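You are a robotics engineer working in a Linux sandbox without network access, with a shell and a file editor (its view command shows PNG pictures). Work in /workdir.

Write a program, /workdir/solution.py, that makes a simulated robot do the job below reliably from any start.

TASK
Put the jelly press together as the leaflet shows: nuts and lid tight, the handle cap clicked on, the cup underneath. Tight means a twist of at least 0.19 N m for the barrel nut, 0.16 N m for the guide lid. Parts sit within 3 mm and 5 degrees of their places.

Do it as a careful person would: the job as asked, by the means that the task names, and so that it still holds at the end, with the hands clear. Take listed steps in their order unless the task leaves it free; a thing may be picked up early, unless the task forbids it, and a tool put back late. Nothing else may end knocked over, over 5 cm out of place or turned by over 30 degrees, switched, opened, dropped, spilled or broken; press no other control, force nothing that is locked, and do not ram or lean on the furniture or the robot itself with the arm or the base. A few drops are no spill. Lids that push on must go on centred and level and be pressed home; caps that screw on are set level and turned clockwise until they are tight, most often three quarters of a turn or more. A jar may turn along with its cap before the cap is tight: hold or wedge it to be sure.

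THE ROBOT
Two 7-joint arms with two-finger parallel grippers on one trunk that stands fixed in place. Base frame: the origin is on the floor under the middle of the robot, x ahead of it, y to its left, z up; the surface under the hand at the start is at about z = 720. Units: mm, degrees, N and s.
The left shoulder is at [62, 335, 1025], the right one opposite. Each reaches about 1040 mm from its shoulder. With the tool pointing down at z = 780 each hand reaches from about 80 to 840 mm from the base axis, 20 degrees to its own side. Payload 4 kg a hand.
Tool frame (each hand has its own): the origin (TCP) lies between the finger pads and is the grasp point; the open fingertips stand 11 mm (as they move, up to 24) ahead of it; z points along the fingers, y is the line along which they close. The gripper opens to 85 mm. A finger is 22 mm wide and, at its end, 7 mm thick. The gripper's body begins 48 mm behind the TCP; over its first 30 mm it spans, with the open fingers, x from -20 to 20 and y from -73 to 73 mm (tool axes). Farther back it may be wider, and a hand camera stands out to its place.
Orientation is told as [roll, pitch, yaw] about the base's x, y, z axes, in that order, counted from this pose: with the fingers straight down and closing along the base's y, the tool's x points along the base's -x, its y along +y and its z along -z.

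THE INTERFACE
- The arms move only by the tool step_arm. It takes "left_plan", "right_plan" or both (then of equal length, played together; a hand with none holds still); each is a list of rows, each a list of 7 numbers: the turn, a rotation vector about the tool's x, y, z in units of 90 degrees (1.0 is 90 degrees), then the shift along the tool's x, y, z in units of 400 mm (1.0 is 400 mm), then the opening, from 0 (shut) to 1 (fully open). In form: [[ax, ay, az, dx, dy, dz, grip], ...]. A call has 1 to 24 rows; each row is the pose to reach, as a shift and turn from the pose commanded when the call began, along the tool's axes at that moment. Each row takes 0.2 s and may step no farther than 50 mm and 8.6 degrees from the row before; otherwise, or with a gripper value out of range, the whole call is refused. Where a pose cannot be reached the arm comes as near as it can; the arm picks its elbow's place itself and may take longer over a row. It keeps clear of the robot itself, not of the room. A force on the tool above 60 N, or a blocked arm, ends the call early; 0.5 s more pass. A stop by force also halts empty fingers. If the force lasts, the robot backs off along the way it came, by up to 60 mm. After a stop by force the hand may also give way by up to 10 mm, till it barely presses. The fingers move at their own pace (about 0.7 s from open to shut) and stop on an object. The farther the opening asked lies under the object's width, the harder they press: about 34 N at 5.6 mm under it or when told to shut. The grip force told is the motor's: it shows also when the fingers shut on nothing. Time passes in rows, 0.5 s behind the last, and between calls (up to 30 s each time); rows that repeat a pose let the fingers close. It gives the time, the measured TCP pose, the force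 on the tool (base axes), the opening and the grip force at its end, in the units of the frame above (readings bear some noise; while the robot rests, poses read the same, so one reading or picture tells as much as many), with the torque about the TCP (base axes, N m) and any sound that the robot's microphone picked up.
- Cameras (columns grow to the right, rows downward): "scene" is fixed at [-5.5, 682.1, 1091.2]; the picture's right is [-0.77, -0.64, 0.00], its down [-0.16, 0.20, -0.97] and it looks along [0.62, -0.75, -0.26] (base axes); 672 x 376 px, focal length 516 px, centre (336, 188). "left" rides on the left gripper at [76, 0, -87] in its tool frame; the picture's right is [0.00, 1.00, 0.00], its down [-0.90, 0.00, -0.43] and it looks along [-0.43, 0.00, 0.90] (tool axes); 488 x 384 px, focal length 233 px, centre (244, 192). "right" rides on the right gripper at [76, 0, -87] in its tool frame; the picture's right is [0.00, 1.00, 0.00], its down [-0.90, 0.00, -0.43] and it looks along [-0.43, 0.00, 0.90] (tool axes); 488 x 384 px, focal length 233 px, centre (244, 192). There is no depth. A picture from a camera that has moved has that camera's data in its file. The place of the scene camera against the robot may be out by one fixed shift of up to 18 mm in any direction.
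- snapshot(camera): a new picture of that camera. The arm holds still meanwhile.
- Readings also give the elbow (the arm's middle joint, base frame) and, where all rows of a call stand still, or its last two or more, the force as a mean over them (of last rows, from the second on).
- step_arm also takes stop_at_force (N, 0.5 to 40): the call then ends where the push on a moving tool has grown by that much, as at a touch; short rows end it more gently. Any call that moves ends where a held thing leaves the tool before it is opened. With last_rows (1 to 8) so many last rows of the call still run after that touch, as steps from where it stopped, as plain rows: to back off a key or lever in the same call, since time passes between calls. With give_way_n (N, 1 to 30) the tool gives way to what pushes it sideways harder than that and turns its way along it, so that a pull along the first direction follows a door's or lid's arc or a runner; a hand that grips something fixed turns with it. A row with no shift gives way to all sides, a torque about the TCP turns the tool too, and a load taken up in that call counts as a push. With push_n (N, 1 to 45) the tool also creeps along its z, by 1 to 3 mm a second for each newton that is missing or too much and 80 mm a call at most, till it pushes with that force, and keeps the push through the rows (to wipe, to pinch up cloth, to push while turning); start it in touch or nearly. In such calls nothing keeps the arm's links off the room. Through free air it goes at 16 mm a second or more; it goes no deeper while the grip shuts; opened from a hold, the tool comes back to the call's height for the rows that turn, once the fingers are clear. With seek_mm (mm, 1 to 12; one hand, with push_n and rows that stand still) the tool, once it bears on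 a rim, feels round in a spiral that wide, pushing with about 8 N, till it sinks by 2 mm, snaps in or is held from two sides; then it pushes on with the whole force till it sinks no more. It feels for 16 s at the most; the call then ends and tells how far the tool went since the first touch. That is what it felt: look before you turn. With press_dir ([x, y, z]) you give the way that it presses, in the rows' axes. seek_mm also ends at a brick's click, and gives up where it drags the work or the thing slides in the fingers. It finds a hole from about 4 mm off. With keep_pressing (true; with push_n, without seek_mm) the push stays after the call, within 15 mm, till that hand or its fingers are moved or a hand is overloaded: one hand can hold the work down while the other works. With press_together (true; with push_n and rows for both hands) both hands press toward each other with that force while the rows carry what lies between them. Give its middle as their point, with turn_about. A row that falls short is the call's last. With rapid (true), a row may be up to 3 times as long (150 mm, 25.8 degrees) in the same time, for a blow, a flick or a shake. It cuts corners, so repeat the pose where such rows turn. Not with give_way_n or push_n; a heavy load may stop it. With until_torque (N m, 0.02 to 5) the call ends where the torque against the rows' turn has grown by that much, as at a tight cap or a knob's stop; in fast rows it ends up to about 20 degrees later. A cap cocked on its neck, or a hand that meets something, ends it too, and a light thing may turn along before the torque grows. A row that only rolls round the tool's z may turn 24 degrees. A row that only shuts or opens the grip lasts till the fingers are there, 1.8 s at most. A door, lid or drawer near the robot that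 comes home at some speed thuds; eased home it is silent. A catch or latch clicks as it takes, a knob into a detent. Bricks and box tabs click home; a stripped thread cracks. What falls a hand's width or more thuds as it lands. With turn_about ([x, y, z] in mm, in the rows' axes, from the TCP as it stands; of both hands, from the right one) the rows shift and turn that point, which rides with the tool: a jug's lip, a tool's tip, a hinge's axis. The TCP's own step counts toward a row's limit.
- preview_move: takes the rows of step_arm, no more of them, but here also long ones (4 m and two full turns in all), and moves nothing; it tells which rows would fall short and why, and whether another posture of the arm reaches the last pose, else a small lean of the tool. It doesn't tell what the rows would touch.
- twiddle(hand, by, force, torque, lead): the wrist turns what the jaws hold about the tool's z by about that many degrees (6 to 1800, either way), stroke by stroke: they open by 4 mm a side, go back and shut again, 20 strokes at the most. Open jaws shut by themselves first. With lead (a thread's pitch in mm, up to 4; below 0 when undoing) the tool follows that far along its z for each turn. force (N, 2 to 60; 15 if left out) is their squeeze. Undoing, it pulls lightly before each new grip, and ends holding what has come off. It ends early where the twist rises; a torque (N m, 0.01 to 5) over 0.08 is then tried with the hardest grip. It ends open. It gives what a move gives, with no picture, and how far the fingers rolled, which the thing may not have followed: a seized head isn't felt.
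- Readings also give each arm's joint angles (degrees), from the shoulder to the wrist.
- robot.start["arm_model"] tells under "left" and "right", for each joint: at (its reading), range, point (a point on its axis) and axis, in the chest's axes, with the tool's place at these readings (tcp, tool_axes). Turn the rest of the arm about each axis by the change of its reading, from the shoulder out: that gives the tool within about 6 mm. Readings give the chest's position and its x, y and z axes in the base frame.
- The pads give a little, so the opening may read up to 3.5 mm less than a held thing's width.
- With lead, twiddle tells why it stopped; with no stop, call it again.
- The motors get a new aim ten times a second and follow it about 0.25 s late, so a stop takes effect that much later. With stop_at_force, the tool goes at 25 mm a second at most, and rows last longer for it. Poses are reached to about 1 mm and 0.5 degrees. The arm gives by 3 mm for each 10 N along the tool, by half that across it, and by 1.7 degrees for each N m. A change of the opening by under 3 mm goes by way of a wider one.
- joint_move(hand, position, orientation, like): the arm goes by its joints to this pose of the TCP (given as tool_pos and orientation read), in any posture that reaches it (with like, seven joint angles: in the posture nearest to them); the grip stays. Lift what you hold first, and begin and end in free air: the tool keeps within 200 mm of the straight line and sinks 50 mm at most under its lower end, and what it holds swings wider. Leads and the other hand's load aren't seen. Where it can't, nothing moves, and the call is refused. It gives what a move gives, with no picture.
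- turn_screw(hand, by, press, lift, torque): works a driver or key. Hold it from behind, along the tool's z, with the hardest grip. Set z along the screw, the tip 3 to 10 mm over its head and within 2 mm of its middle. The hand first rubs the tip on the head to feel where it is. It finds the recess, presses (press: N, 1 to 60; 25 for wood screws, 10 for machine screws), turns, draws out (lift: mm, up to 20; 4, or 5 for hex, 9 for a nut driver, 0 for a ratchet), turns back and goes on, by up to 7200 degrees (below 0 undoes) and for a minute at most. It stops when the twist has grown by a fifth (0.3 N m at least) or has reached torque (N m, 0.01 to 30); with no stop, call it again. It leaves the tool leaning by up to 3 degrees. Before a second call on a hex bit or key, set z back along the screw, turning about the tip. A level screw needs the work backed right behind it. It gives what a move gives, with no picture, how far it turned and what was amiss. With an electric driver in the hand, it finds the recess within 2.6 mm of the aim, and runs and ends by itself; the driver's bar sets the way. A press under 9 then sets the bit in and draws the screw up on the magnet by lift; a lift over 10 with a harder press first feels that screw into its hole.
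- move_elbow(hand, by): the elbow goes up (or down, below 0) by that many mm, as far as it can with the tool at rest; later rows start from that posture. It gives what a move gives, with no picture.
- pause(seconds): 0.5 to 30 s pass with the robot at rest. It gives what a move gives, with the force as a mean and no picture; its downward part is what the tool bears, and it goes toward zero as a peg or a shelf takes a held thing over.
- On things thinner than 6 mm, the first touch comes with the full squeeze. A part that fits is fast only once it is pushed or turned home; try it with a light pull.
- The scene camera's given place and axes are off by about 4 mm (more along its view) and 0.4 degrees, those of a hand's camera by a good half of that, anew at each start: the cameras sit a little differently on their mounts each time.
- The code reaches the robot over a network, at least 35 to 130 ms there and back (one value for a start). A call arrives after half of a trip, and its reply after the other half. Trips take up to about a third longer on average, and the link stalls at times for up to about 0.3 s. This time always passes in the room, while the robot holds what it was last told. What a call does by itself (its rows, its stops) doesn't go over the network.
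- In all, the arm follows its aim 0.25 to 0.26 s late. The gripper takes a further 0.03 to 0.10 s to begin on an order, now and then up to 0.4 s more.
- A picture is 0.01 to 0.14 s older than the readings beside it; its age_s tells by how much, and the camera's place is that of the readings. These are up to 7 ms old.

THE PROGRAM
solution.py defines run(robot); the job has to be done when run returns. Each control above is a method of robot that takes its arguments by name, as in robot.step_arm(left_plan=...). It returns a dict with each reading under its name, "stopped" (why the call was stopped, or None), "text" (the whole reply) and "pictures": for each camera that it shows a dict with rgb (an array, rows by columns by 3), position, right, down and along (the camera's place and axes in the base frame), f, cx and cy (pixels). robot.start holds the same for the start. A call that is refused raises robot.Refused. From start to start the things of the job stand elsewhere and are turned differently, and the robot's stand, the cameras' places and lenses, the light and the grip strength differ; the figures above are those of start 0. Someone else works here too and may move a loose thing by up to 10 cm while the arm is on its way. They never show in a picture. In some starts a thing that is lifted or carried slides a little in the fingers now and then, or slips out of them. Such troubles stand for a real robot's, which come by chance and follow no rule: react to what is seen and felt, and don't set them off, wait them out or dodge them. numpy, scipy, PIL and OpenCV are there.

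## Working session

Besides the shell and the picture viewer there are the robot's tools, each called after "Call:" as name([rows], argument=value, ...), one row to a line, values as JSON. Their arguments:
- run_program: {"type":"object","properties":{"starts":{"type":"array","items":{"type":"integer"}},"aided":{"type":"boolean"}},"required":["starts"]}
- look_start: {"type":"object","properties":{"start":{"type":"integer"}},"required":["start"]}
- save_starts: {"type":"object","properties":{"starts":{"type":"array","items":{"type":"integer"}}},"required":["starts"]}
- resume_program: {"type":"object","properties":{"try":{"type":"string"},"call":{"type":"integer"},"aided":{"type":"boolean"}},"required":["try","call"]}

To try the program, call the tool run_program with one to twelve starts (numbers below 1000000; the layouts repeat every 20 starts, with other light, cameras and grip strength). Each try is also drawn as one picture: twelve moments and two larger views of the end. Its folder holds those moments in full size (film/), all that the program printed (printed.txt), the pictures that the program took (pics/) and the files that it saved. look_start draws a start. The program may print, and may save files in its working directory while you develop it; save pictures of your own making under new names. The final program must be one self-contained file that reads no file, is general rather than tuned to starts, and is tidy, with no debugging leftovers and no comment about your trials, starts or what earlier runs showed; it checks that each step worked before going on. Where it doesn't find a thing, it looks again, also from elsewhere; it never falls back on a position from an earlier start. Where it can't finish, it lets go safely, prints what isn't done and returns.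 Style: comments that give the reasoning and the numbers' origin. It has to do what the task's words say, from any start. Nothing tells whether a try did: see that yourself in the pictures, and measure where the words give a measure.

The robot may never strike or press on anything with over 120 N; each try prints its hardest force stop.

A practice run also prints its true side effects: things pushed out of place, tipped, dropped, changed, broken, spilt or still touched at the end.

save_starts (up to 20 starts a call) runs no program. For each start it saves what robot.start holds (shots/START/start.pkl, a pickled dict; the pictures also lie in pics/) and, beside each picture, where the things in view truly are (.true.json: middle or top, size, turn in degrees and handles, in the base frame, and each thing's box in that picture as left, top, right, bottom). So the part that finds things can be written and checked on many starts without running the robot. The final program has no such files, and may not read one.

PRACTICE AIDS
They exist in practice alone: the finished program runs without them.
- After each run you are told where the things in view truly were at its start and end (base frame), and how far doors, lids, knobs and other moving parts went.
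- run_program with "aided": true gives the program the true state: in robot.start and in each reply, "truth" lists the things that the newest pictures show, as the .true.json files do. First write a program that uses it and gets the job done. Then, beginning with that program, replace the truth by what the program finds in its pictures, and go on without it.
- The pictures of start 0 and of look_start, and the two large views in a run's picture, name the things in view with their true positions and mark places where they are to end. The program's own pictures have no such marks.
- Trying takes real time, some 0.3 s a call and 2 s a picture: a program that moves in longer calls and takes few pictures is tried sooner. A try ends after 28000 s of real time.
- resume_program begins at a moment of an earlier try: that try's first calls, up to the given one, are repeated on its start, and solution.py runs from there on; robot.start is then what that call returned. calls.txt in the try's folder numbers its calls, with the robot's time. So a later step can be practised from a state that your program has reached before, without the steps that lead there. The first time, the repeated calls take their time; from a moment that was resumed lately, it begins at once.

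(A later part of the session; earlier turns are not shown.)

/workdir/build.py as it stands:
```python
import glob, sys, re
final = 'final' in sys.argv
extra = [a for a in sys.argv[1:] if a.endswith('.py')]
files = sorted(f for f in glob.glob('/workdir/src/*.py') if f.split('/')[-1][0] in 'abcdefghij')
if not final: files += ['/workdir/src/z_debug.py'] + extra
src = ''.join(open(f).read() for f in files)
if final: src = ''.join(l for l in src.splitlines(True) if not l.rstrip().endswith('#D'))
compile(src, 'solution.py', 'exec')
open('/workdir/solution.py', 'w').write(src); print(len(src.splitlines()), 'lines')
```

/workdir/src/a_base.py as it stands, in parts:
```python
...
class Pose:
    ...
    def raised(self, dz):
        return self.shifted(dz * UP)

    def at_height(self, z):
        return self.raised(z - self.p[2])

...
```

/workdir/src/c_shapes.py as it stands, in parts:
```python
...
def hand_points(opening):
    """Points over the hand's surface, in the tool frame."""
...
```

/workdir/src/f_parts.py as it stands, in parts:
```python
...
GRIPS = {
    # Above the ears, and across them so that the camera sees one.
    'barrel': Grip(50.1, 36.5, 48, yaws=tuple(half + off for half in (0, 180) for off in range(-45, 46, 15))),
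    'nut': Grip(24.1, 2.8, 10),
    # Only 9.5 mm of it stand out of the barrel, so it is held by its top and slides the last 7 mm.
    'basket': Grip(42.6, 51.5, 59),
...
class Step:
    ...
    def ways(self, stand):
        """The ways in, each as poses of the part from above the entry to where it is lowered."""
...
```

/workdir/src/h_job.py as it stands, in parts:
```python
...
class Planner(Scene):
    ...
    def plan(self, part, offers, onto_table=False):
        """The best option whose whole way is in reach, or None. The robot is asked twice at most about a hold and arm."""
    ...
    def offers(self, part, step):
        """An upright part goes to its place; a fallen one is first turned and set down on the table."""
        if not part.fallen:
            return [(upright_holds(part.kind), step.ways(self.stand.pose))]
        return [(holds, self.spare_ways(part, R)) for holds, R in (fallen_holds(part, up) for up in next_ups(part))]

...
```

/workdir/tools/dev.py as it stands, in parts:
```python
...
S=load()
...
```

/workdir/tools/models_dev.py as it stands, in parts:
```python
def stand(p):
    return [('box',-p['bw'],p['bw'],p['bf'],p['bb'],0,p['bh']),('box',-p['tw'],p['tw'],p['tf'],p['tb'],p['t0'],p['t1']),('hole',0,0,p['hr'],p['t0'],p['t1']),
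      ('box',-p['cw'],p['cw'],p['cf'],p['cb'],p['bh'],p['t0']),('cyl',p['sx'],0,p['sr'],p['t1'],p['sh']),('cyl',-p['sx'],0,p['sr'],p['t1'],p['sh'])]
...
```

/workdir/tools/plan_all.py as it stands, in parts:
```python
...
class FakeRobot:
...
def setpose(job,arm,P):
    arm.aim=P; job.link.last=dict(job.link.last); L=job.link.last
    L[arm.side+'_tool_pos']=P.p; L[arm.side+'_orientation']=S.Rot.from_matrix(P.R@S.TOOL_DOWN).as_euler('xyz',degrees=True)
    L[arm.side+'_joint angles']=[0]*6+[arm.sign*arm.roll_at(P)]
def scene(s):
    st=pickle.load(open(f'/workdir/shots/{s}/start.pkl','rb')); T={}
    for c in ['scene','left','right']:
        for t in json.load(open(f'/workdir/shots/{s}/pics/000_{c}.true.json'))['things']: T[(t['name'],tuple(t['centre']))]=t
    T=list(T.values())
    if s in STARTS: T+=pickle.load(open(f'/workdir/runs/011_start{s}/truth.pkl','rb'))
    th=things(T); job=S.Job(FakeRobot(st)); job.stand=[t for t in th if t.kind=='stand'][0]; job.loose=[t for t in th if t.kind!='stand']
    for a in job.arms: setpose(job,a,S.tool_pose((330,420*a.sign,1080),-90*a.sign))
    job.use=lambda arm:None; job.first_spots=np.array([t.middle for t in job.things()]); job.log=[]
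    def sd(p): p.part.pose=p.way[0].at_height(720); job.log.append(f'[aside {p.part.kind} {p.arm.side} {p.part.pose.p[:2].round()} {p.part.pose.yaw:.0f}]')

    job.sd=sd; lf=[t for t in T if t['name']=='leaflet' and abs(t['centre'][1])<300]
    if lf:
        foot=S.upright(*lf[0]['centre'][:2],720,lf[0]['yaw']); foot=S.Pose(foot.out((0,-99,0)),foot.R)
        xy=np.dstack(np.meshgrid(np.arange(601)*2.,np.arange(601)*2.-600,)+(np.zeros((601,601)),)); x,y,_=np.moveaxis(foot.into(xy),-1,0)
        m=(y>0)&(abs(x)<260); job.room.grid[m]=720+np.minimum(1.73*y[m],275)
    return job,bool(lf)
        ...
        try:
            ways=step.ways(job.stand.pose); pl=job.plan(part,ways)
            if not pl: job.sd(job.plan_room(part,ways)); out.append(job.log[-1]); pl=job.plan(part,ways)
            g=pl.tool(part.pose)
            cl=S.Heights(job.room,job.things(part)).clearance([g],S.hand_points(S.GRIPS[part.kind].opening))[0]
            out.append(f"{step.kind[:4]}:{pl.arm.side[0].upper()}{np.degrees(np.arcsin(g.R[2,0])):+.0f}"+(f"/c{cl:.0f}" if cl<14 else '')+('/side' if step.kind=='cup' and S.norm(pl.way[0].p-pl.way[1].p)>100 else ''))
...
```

```bash
cd /workdir && cat src/h_job.py
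```

```text
# ---------------------------------------------------------------- planning how to move a part

SET_DOWN = 10.0     # a way onto the table ends this high, since a part may have sunk in the fingers


class Plan:
    def __init__(self, arm, part, hold, way):
        self.arm, self.part, self.hold = arm, part, hold
        self.in_hand = hold.tool.inv()      # the part's pose in the tool frame
        self.way = way                      # its poses from above its place to where it is lowered
        self.trail = []                     # those that it has passed, by which the hand can get out again

    def tool(self, pose):
        """The tool's pose that puts the part at this one."""
        return pose @ self.in_hand.inv()

    @property
    def held(self):
        return Thing(self.part.kind, self.arm.pose @ self.in_hand)

    @property
    def in_fingers(self):
        return self.arm.opening < 1 and abs(self.arm.width - self.hold.width) < 2.7

    def body(self):
        return np.vstack([hand_points(self.hold.width), self.in_hand.out(self.part.shape.points)])


class Planner(Scene):
    """An offer is a list of holds on a part together with the ways that it may be brought in them."""

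    def __init__(self, robot):
        super().__init__(robot)
        self.failed = []        # arms and grasps that went wrong: others are preferred to their like

    def options(self, part, offers):
        """All plans among the offers that the arms reach, the best first."""
        maps = [Heights(room, self.things(part)) for room in (self.room, self.likely_room)]
        top = part.pose.out(part.shape.points[::4])
        top = self.stand.pose.into(top[top[:, 2] > part.middle[2]])
        options = []
        for holds, ways in filter(all, offers):
            grasps = [part.pose @ hold.tool for hold in holds]
            sure, likely = (heights.clearance(grasps, hand_points(holds[0].opening)) for heights in maps)
            for hold, grasp, room, likely_room in zip(holds, grasps, sure, likely):
                arms = [arm for arm in self.arms if room >= 2 and arm.reaches(grasp)]
                if not arms:
                    continue
                # Room round the hand counts most, then sight of the part, an easy posture and a short way.
                hidden = self.stand.shape.hides(top, self.stand.pose.into(grasp.out(CAMERA_AT))).mean()
                cost = hold.cost + 40 / room + (14 - likely_room) / 7 + 5 * hidden
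                for arm, way in itertools.product(arms, ways):
                    tools = [grasp] + [pose @ hold.tool for pose in way]
                    if all(map(arm.reaches, tools)):
                        tried = sum(3 for other, pose in self.failed
                                    if other is arm and norm(pose.p - grasp.p) < 30 and pose.angle_to(grasp) < 40)
                        rolling = np.abs(np.diff([arm.roll] + [arm.roll_at(tool) for tool in tools])).sum() / 300
                        length = (norm(arm.aim.p - grasp.p) + norm(grasp.p - tools[1].p)) / 600 + norm(way[-1].p - way[0].p) / 40
                        options.append((cost + tried + max(map(arm.strain, tools)) + rolling + length, Plan(arm, part, hold, way)))
        return [plan for _, plan in sorted(options, key=lambda option: option[0])]

    def carrying_way(self, plan, start, heights=None):
        """Low, so that a part that slips doesn't fall far, but over any part whose place isn't known."""
        heights = heights or Heights(self.likely_room, self.things(plan.part))
        unknown = self.missing()
        if plan.part not in self.loose:
            unknown.remove(plan.part.kind)
        floor = 20 + max([0] + [SHAPES[kind].high[2] for kind in unknown])
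        return plan.arm.route(start, plan.tool(plan.way[0]), plan.body(), heights, floor, low=True)

    def plan(self, part, offers, onto_table=False):
        """The best option whose whole way is in reach, or None. The robot is asked twice at most about a hold and arm."""
        heights, asked = Heights(self.likely_room, self.things(part)), []
        for plan in self.options(part, offers)[:1500]:
            arm, grasp, opening = plan.arm, plan.tool(part.pose), plan.hold.opening
            if asked.count((arm, plan.hold)) == 2:
                continue
            if onto_table and heights.clearance([plan.tool(plan.way[0].raised(-SET_DOWN))], hand_points(opening)) < 10:
                continue
            legs = [[grasp] + self.carrying_way(plan, grasp, heights), [plan.tool(pose) for pose in plan.way]]
            if all(map(arm.reaches, legs[0])):
                asked.append((arm, plan.hold))
                if arm.reaches(self.way_to(arm, grasp, opening)[-1]):
                    self.use(arm)
                    if arm.previews(self.way_to(arm, grasp, opening), *legs):
                        return plan
            if len(asked) == 40:
                break
        return None

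    def spare_ways(self, part, R):
        """Ways onto the roomiest spots between where the things stood at first, which are surely on the table."""
        heights = Heights(self.likely_room, self.things(part))
        inside = np.zeros(heights.grid.shape, np.uint8)
        cv2.fillConvexPoly(inside, cv2.convexHull(heights.cells(self.first_spots).astype(np.int32)), 1)
        room = cv2.distanceTransform(np.uint8(heights.grid == 0), cv2.DIST_L2, 5) * inside
        places = []
        for _ in range(6):
            row, column = np.unravel_index(np.argmax(room), room.shape)
            cv2.circle(room, (int(column), int(row)), 20, 0, -1)
            spot = Heights.CORNER + Heights.CELL * np.array([column, row])
            places += [resting(part.kind, about('z', yaw) @ R, *spot) for yaw in range(0, 360, 30)]
        return [[pose.raised(SET_DOWN)] for pose, room in zip(places, heights.clearance(places, part.shape.points)) if room > 12]

    def offers(self, part, step):
        """An upright part goes to its place; a fallen one is first turned and set down on the table."""
        if not part.fallen:
            return [(upright_holds(part.kind), step.ways(self.stand.pose))]
        return [(holds, self.spare_ways(part, R)) for holds, R in (fallen_holds(part, up) for up in next_ups(part))]

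    def plan_room(self, part, offers):
        """A plan to move a part that no hand can take on from where it is, or else the neighbour in its way."""
        fewer = [(holds, ways[::1 + len(ways) // 5]) for holds, ways in offers[:2]]

        def helps(moved, way):
            stood, moved.pose = moved.pose, way[0].raised(-SET_DOWN)
            options = self.options(part, fewer)
            moved.pose = stood
            return bool(options)

        for moved in sorted(self.loose, key=lambda other: other.gap(part.pose.out(part.shape.points)).min())[:4]:
            holds = fallen_holds(moved, next_ups(moved)[0], False)[0] if moved.fallen else upright_holds(moved.kind, False)
            plan = self.plan(moved, [(holds, [way for way in self.spare_ways(moved, moved.pose.R) if helps(moved, way)])], True)
            if plan:
                note('aside', moved.kind, plan.arm.side, plan.way[0].p.round(), round(plan.way[0].yaw))  #D
                return plan
        raise Trouble(f'no arm can bring the {part.kind} to its place')


# ---------------------------------------------------------------- handling a part

class Handler(Planner):
    def __init__(self, robot):
        super().__init__(robot)
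        self.under_way = None       # the plan that is being carried out

    def pick(self, plan):
        """Looks from above and again with the fingers round the part, then shuts them."""
        arm, part = plan.arm, plan.part
        note(part.kind, arm.side, 'at', part.pose.p.round(), 'yaw', round(plan.tool(part.pose).yaw), 'to', round(plan.tool(plan.way[0]).yaw), 'pitch', round(math.degrees(math.asin(plan.tool(part.pose).R[2, 0]))), arm.reading('joint angles'))  #D
        self.under_way = plan
        self.travel(arm, plan.tool(part.pose), plan.hold.opening)
        self.still_there(part, self.look(arm), 8)
        grasp = plan.tool(part.pose)
        check(arm.move(grasp.at_height(arm.aim.p[2])) or arm.move(grasp, 10, stop_at_force=5), f'reaching for the {part.kind}')
        arm.settle(grasp)
        view = self.look(arm)
        self.still_there(part, view, 4)
        plan.in_hand.p[::2] = arm.pose.into(part.pose.p)[::2]       # sideways, the pads centre it
        arm.grip(0)
        note('  grip', arm.width, arm.reading('grasp_force'), plan.in_hand.p.round(1))  #D
        self.check_loose([view], but=part)
        self.loose.remove(part)
        if not plan.in_fingers:
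            raise Trouble(f'the fingers read {arm.width:.0f} mm on the {part.kind}')

    def carry(self, plan):
        check(plan.arm.follow(self.carrying_way(plan, plan.arm.aim)), f'carrying the {plan.part.kind}')
        if not plan.in_fingers:
            raise Trouble(f'the {plan.part.kind} has left the fingers')

    def check_hold(self, plan):
        """Between flat pads a part can sink and tilt by its weight, and a round one can roll; a picture tells."""
        arm, kind = plan.arm, plan.part.kind
        view, held = self.look(arm), plan.held
        across = arm.pose.R[:, 1]
        axes = np.array([np.cross(across, held.pose.R[:, 2]), across, held.pose.R[:, 2]]).T
        reaches, turn = (8, 6, 4, 3, 2, 1.5), 3 if kind == 'barrel' else 0
        if turn:
            fit(held, [view], freedom=(0, 0, 0, 0, 0, turn), axes=axes, reaches=reaches)
        slid = Thing(kind, held.pose)
        fit(slid, [view], freedom=(0, 0, 6, 0, 4, turn), axes=axes, reaches=reaches)
        note('  hold', round(match(held, [view]), 2), round(match(slid, [view]), 2), 'shift', ((slid.pose.p - held.pose.p) @ axes).round(1), 'turn', (Rot.from_matrix(slid.pose.R @ held.pose.R.T).as_rotvec(degrees=True) @ axes).round(1), 'true', off_truth(held), 'slid', off_truth(slid))  #D
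        # The fit itself is good to about 1.5 mm, and a part does not rise in the fingers.
        if match(slid, [view]) > match(held, [view]) + 0.08 and slid.middle[2] < held.middle[2] - 1:
            held = slid
        plan.in_hand = arm.pose.inv() @ held.pose
        return view

    def approach(self, plan):
        arm, doing = plan.arm, f'bringing the {plan.part.kind} to its place'
        check(arm.move(plan.tool(plan.way[0]).at_height(arm.aim.p[2])), doing)
        for pose in plan.way:
            check(arm.move(plan.tool(pose), 4, stop_at_force=4), doing)
            arm.settle(plan.tool(pose))
            plan.trail.append(pose)

    def lower(self, plan, depth):
        """Lowers the part at 10 mm a second until it touches; tells how far above the depth it then is."""
        stopped = plan.arm.move(plan.tool(plan.way[-1].at_height(depth - 2)), 2, stop_at_force=4)
        short = plan.held.pose.p[2] - depth
        note('  lowered', plan.part.kind, 'short', round(short, 1), 'xy', (plan.held.pose.p - plan.way[-1].p)[:2].round(1), plan.arm.reading('wrist_force'), (stopped or '')[:70])  #D
        if not plan.in_fingers:
            raise Trouble(f'the {plan.part.kind} has left the fingers')
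        return short

    def release(self, plan):
        """Opens, rises off the part and goes back out the way it came."""
        arm = plan.arm
        arm.grip(plan.hold.opening)
        self.under_way = None
        check(arm.move(arm.aim.raised(24), 8), 'letting go')
        if len(plan.way) > 1 and plan.trail:
            check(arm.move(plan.tool(plan.trail[0]).at_height(arm.aim.p[2]), 20), 'letting go')

    def set_down(self, plan):
        """Sets the held part on the table at the end of its way."""
        self.carry(plan)
        self.approach(plan)
        place = plan.way[-1].raised(-SET_DOWN)
        self.lower(plan, place.p[2])
        if plan.part.kind == 'bar' and place.R[2, 2] < -0.9:        # it is the same either way up
            place = resting('bar', place.R @ about('x', 180), *place.p[:2])
        plan.part.pose = place
        self.loose.append(plan.part)
        self.release(plan)

    def let_go(self):
        """After a trouble: a part that is still held goes back to where it was taken from."""
        plan, self.under_way = self.under_way, None
        if plan is None:
            if self.busy and self.busy.opening < 1:
                self.busy.grip(min(FULL_OPEN, self.busy.width + 10))
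            return
        self.failed.append((plan.arm, plan.tool(plan.part.pose)))
        self.doubt = plan.held.pose.p
        if plan.in_fingers:
            try:
                for pose in reversed(plan.trail):
                    check(plan.arm.move(plan.tool(pose), 8), f'drawing the {plan.part.kind} back')
                plan.way, plan.trail = [plan.part.pose.raised(SET_DOWN)], []
                return self.set_down(plan)
            except Trouble as trouble:
                print(trouble)
        if plan.in_fingers:
            plan.arm.move(plan.arm.aim.at_height(TABLE_Z), 4, stop_at_force=3)
        if plan.arm.opening < 1:
            self.release(plan)


# ---------------------------------------------------------------- the job

class Job(Handler):
    def __init__(self, robot):
        super().__init__(robot)
        self.done = 0           # how many of the steps are finished
        self.turns = 0.0        # how far the part of the present step has been screwed down

    def seated(self, step, views):
        """The step's part if the views show it in its place, else None."""
        others, best = self.things(), None
        for height, yaw in itertools.product({step.seat, step.rests or step.seat}, range(0, 180, 15) if step.kind == 'bar' else [0]):
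            seen = Thing(step.kind, step.place(self.stand.pose, height) @ upright(0, 0, 0, yaw))
            fit(seen, views, others, freedom=(0.3, 0.3, 0.3, 0, 0, 10), reaches=(4, 2.5, 1.5))
            score = match(seen, views, others)
            best = max(best or (score, seen), (score, seen), key=lambda pair: pair[0])
        note('  seated', step.kind, round(best[0], 2), round(wrap(best[1].pose.yaw - self.stand.pose.yaw), 1), off_truth(best[1]))  #D
        return best[1] if best[0] > 0.33 else None

    def take_stock(self):
        """Looks round where a part went missing, then round the stand, then over the whole table."""
        step, spot, self.doubt = STEPS[self.done], self.doubt, None
        if self.surveyed and spot is not None:
            views = self.look_round(self.arm_for(spot), spot, 3)
            self.check_loose(views)
            self.find(views, spot, 170)
            if not self.missing():
                return
        views = self.survey()
        if len(self.built) == self.done and step.kind in self.missing():
            self.built += filter(None, [self.seated(step, views)])

    def insert(self, plan, step):
        arm, kind = plan.arm, step.kind
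        view, stood = self.check_hold(plan), self.stand.pose
        if kind != 'cup':       # which is held too far out for the stand to be in sight
            self.check_stand([view], [plan.held])
            plan.way = [self.stand.pose @ stood.inv() @ pose for pose in plan.way]
        self.approach(plan)
        depth = TABLE_Z + (step.rests or step.seat)
        if kind == 'basket':
            tips = plan.in_hand.into(hand_points(plan.hold.width))[:, 2].min()
            depth = max(depth, TABLE_Z + step.entry + 3 - tips)
        # A part that is caught stands 7.5 mm too high or more. One that is only wedged goes in when the hand
        # pushes and gives way sideways; one that is on a rim has to feel for its hole.
        self.lower(plan, depth)
        for how in ({'give_way_n': 1}, {'seek_mm': 4}, {'give_way_n': 1}, None):
            short = plan.held.pose.p[2] - depth
            if short < 5:
                break
            if how is None:
                raise Trouble(f'the {kind} stays {short:.0f} mm above its seat')
            arm.press(7, **how)
            note('  pushed', round(plan.held.pose.p[2] - depth, 1))  #D
        if kind == 'cup':
            # Just off the base, it is slid back between the rails until it touches the stop.
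            arm.move(arm.aim.raised(1.5))
            stopped = arm.move(arm.aim.shifted(9 * self.stand.pose.R[:, 1]), 0.6, stop_at_force=2.5)
            note('  home', stopped, self.stand.pose.into(plan.held.pose.p).round(1), arm.reading('wrist_force'))  #D
            plan.way[-1] = plan.held.pose.shifted(-0.6 * self.stand.pose.R[:, 1])
            self.lower(plan, depth)

    def put(self, step):
        """Brings the step's part from the table to its place and looks that it is there."""
        parts = [part for part in self.loose if part.kind == step.kind]
        if not parts:
            raise Trouble(f'the {step.kind} cannot be found')
        part = min(parts, key=lambda part: norm(part.pose.p - step.place(self.stand.pose).p))
        for _ in range(6):
            offers = self.offers(part, step)
            plan = self.plan(part, offers, part.fallen)
            if plan and not part.fallen:
                break
            plan = plan or self.plan_room(part, offers)
            self.pick(plan)
            self.set_down(plan)
        else:
            raise Trouble(f'no arm can bring the {part.kind} to its place')
        self.pick(plan)
        self.carry(plan)
        self.link.heard, self.turns = '', 0.0
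        self.insert(plan, step)
        self.built.append(Thing(step.kind, step.place(self.stand.pose, step.rests)))
        self.release(plan)
        self.travel(plan.arm, plan.arm.aim.raised(30), plan.hold.opening)
        placed = self.built.pop()
        if not self.seated(step, [self.look(plan.arm)]):
            raise Trouble(f'the {step.kind} does not show in its place')
        self.built.append(placed)

    def come_over(self, spot, opening):
        """Brings an empty hand above a spot on the press; gives the arm, and its upright pose at a height there."""
        arm = self.arm_for(spot)
        self.use(arm)

        def over(height):
            return tool_pose((*spot[:2], TABLE_Z + height), arm.aim.yaw)

        self.travel(arm, over(0).at_height(spot[2]), opening)
        return arm, over

    def screw(self, step):
        """Runs the part down its thread in strokes of the wrist and tightens it to 0.3 N m."""
        grip, needed = GRIPS[step.kind], (step.rests - step.seat) / step.thread
        opening = grip.width + 10
        # The nut's knurl stays between the pads all the way down; over the lid the palm keeps 2 mm off the rod.
        lowest = step.seat + 29.5 if step.kind == 'nut' else 160.6
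        arm, over = self.come_over(step.place(self.stand.pose).p, opening)
        for _ in range(round(2 * needed) + 4):
            if arm.roll > -60:
                check(arm.spin(-min(300, arm.roll + 160), 0), 'turning back')
            stroke = min(300, 175 - arm.roll)
            start = over(lowest + step.thread * stroke / 360)
            check(arm.move(start.at_height(arm.aim.p[2])) or arm.move(start, 4, stop_at_force=5), f'taking the {step.kind} again')
            arm.settle(start)
            arm.grip(0)
            if abs(arm.width - grip.width) > 3:
                raise Trouble(f'the fingers read {arm.width:.0f} mm on the {step.kind}')
            roll, yaw = arm.roll, arm.pose.yaw
            stopped = arm.spin(stroke, step.thread, until_torque=0.08)
            self.turns += (stroke - (stroke - yaw + arm.pose.yaw + 20) % 360 + 20) / 360
            note('  stroke', round(stroke), round(roll), round(arm.roll), round(self.turns, 2), arm.width, arm.reading('wrist_force'), (stopped or '')[:70], self.link.last.get(arm.side + " joints allow a turn about the tool's z of"))  #D
            tight = stopped and 'torque asked' in arm.twiddle(60, step.thread, torque=0.3)
            if tight and self.turns < needed - 0.4:
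                # Tight too soon, so it sits askew on its thread: it is undone and let settle.
                arm.twiddle(-360 * (self.turns + 0.4), -step.thread)
                tight, self.turns = False, 0.0
            arm.grip(opening)
            if tight:
                return
        raise Trouble(f'the {step.kind} is not tight on its seat after {self.turns:.1f} turns')

    def click(self, step):
        """Presses the cap with the shut fingertips, a little harder each time, until it is heard to take."""
        arm, over = self.come_over(step.place(self.stand.pose).p, 0)
        touch = step.rests + SHAPES['cap'].high[2] + tips_ahead(0)
        check(arm.move(over(touch + 4), 4, stop_at_force=4), 'coming down on the cap')
        arm.settle(over(touch + 4))
        arm.move(over(touch - 2), 1, stop_at_force=3)
        note('  touch', round(arm.pose.p[2] - TABLE_Z - touch, 1))  #D
        for force in (15, 22, 30):
            arm.press(force)
            if 'snap' in self.link.heard or 'click' in self.link.heard:
                return check(arm.move(arm.aim.raised(20), 8), 'letting go')
        raise Trouble('the cap did not click')

    def square_bar(self, bar, skew):
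        """Takes the bar beside the cap and turns it about the rod until it lies along the studs."""
        grip = GRIPS['bar']
        arm = self.arm_for(bar.pose.p)
        self.use(arm)
        grasp = min((bar.pose @ grip.tool((28, 0), yaw, 0) for yaw in grip.yaws), key=lambda pose: abs(arm.roll_at(pose)))
        self.travel(arm, grasp, grip.width + 13)
        check(arm.move(grasp, 4, stop_at_force=4), 'reaching for the bar')
        arm.grip(0)
        turned = [bar.pose @ upright(0, 0, 0, -turn) @ bar.pose.inv() @ grasp for turn in np.linspace(0, skew, 2 + round(abs(skew) / 3))]
        check(arm.play(turned), 'turning the bar')
        arm.grip(grip.width + 13)

    def inspect(self):
        """Looks at the finished press from all sides."""
        views = self.look_round(self.arm_for(self.stand.pose.p), self.stand.pose.p)
        self.check_stand(views)
        built = self.built
        for k, step in enumerate(STEPS):
            self.built = built[:k] + built[k + 1:]
            seen = self.seated(step, views)
            self.built = built
            skew = wrap(2 * (seen.pose.yaw - self.stand.pose.yaw)) / 2 if seen else 0
            if step.kind == 'bar' and abs(skew) > 2.5:
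                self.square_bar(seen, skew)
                return False
        return True

    def go_on(self):
        """Does what is next; tells whether the job is finished."""
        if self.done == len(STEPS):
            return self.inspect()
        step = STEPS[self.done]
        if not self.surveyed or self.doubt is not None or self.missing():
            self.take_stock()
        if len(self.built) == self.done:
            self.put(step)
        if step.thread:
            self.screw(step)
        if step.kind == 'cap':
            self.click(step)
        self.built[-1].pose = step.place(self.stand.pose)
        self.done += 1
        return False

    def work(self):
        """Each step has four tries; after a trouble the hand lets go safely and the robot looks again."""
        tries = 0
        while tries < 4:
            done = self.done
            try:
                self.let_go()
                if self.go_on():
                    return True
            except Trouble as trouble:
                print(trouble)
                note('TROUBLE', trouble, [(a.side, a.pose.p, a.width) for a in self.arms])  #D
            tries = tries + 1 if self.done == done else 0
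            self.surveyed &= tries < 2
        return False


def run(robot):
    job = Job(robot)
    begin(job)  #D
    try:
        finished = job.work()
    finally:
        finish(job)  #D
    job.let_go()
    for arm in job.arms:
        job.park(arm)
    print('The press is put together.' if finished else 'Not done: ' + ', '.join(step.kind for step in STEPS[job.done:]))
```

```bash
cd /workdir && python3 build.py && python3 - <<'E'
import re
s=open('tools/plan_all.py').read()
s=s.replace("ways=step.ways(job.stand.pose); pl=job.plan(part,ways)","ways=job.offers(part,step); pl=job.plan(part,ways)")
s=s.replace("S.hand_points(S.GRIPS[part.kind].opening)","S.hand_points(pl.hold.opening)")
s=s.replace("(330,420*a.sign,1080)","(440,480*a.sign,1080)")
s=s.replace("def sd(p): p.part.pose=p.way[0].at_height(720)","def sd(p): p.part.pose=p.way[0].raised(-S.SET_DOWN)")
s=s.replace("L[arm.side+'_joint angles']=[0]*6+","L[arm.side+'_joint angles']=[0,10,0,80,0,80]+")
open('tools/plan_all.py','w').write(s)
E
(timeout 550 python3 tools/plan_all.py 0 1 2 3 4 5 6 7 8 9 > /tmp/p1.txt 2>&1 & timeout 550 python3 tools/plan_all.py 10 11 12 13 14 15 16 17 18 19 > /tmp/p2.txt 2>&1; wait); cat /tmp/p1.txt /tmp/p2.txt
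```

```text
1575 lines
0  barr:L+0 nut:L+10 nut:L+0 bask:L+0 plun:L+0 lid:L+0 bar:L+0 cap:L+20 cup:L-14 3s
1  barr:L-10 nut:L+0 nut:L+0 bask:L+0 plun:R+0 lid:R+0 bar:L+0 cap:L+0 [aside cup left [330.  27.] 130] cup:R-14 7s
2  barr:L+0 nut:L+0 nut:L-10 bask:L+0 plun:L+0 lid:L+0 bar:R+0 cap:L+10/c10 cup:R-14 3s
3  barr:L+0 nut:L+0 nut:L+0 bask:L+0 plun:L+0 lid:R+0 bar:L+0 cap:L+0 cup:L-8/side 3s
4  barr:L+0/c12 nut:L+0/c12 nut:L+0 bask:R+0 plun:R+0 lid:R+0 bar:R+0 cap:R+0 cup:R-14 3s
5  barr:L+0 nut:L+0 nut:L+0 bask:L+0 plun:L+0 lid:L+0 bar:L+0 cap:R+0 cup:L-14 3s
6 (no leaflet) barr:L+0 nut:L+0 nut:L+0 bask:L+0 plun:L+0 lid:R-10 bar:R+0 cap:R+0 cup:L-14 3s
7  barr:L+0 nut:L+0 nut:L+0 bask:L+0 plun:L+0 lid:R+0 bar:L+0 cap:L+0 cup:R-8/c8 4s
8  barr:L+0 nut:R+0 nut:L+0 bask:L+0 plun:L+0 lid:L+0 bar:R-10 cap:R+0 cup:R-8 3s
9  barr:L+0 nut:L-10 nut:L+10/c12 bask:L+0 plun:L+0 lid:L+0 bar:L+0 cap:L+0 cup:R-14 3s
10 (no leaflet) barr:L+0 nut:R-10/c10 nut:R+0 bask:R+0 plun:R+0 lid:R+0 bar:R+0 cap:R+0 cup:R-14 3s
11  barr:R+20 nut:L+0 nut:L+0 bask:L+0 plun:L+20 lid:L+0 bar:L+0 cap:L+0 cup:R-14 3s
12  barr:L+0 nut:L+0/c12 nut:L+0 bask:L+0 plun:L+0 lid:L+0 bar:L+0 cap:L+0 cup:L-14 3s
13  barr:L+0 nut:L+0 nut:L+0 bask:L+0 plun:L+0 lid:R+20/c12 bar:L+0 cap:L+0 cup:L-14 3s
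14  barr:L+0 nut:L+0 nut:R-10 bask:R+0 plun:R+0 lid:R+0 bar:R+0 cap:R+0 cup:L-14 3s
15  barr:L+0 nut:L+0 nut:L+10 bask:L+0 plun:L+0 lid:R+0 bar:R+0 cap:L-10 cup:L-14 3s
16  barr:L+0 nut:L+0 nut:L+0 bask:L+0 plun:L+0 lid:R+0 bar:R-30/c2 cap:L-10/c12 cup:L-14 3s
17  barr:L+0 nut:L+0 nut:L+0 bask:L+0 plun:L+0 lid:R+0 bar:R+0 cap:R+0 cup:R-14 3s
18  barr:L+0 nut:L+0/c8 nut:L+10 bask:L+0 plun:L+0 lid:R+0 bar:R+0 cap:R+10 cup:L-14 3s
19  barr:L+0 nut:L+0 nut:L+0 bask:L+0 plun:L+20 lid:R+0 bar:R+10 cap:L+0 cup:R-14 3s
```

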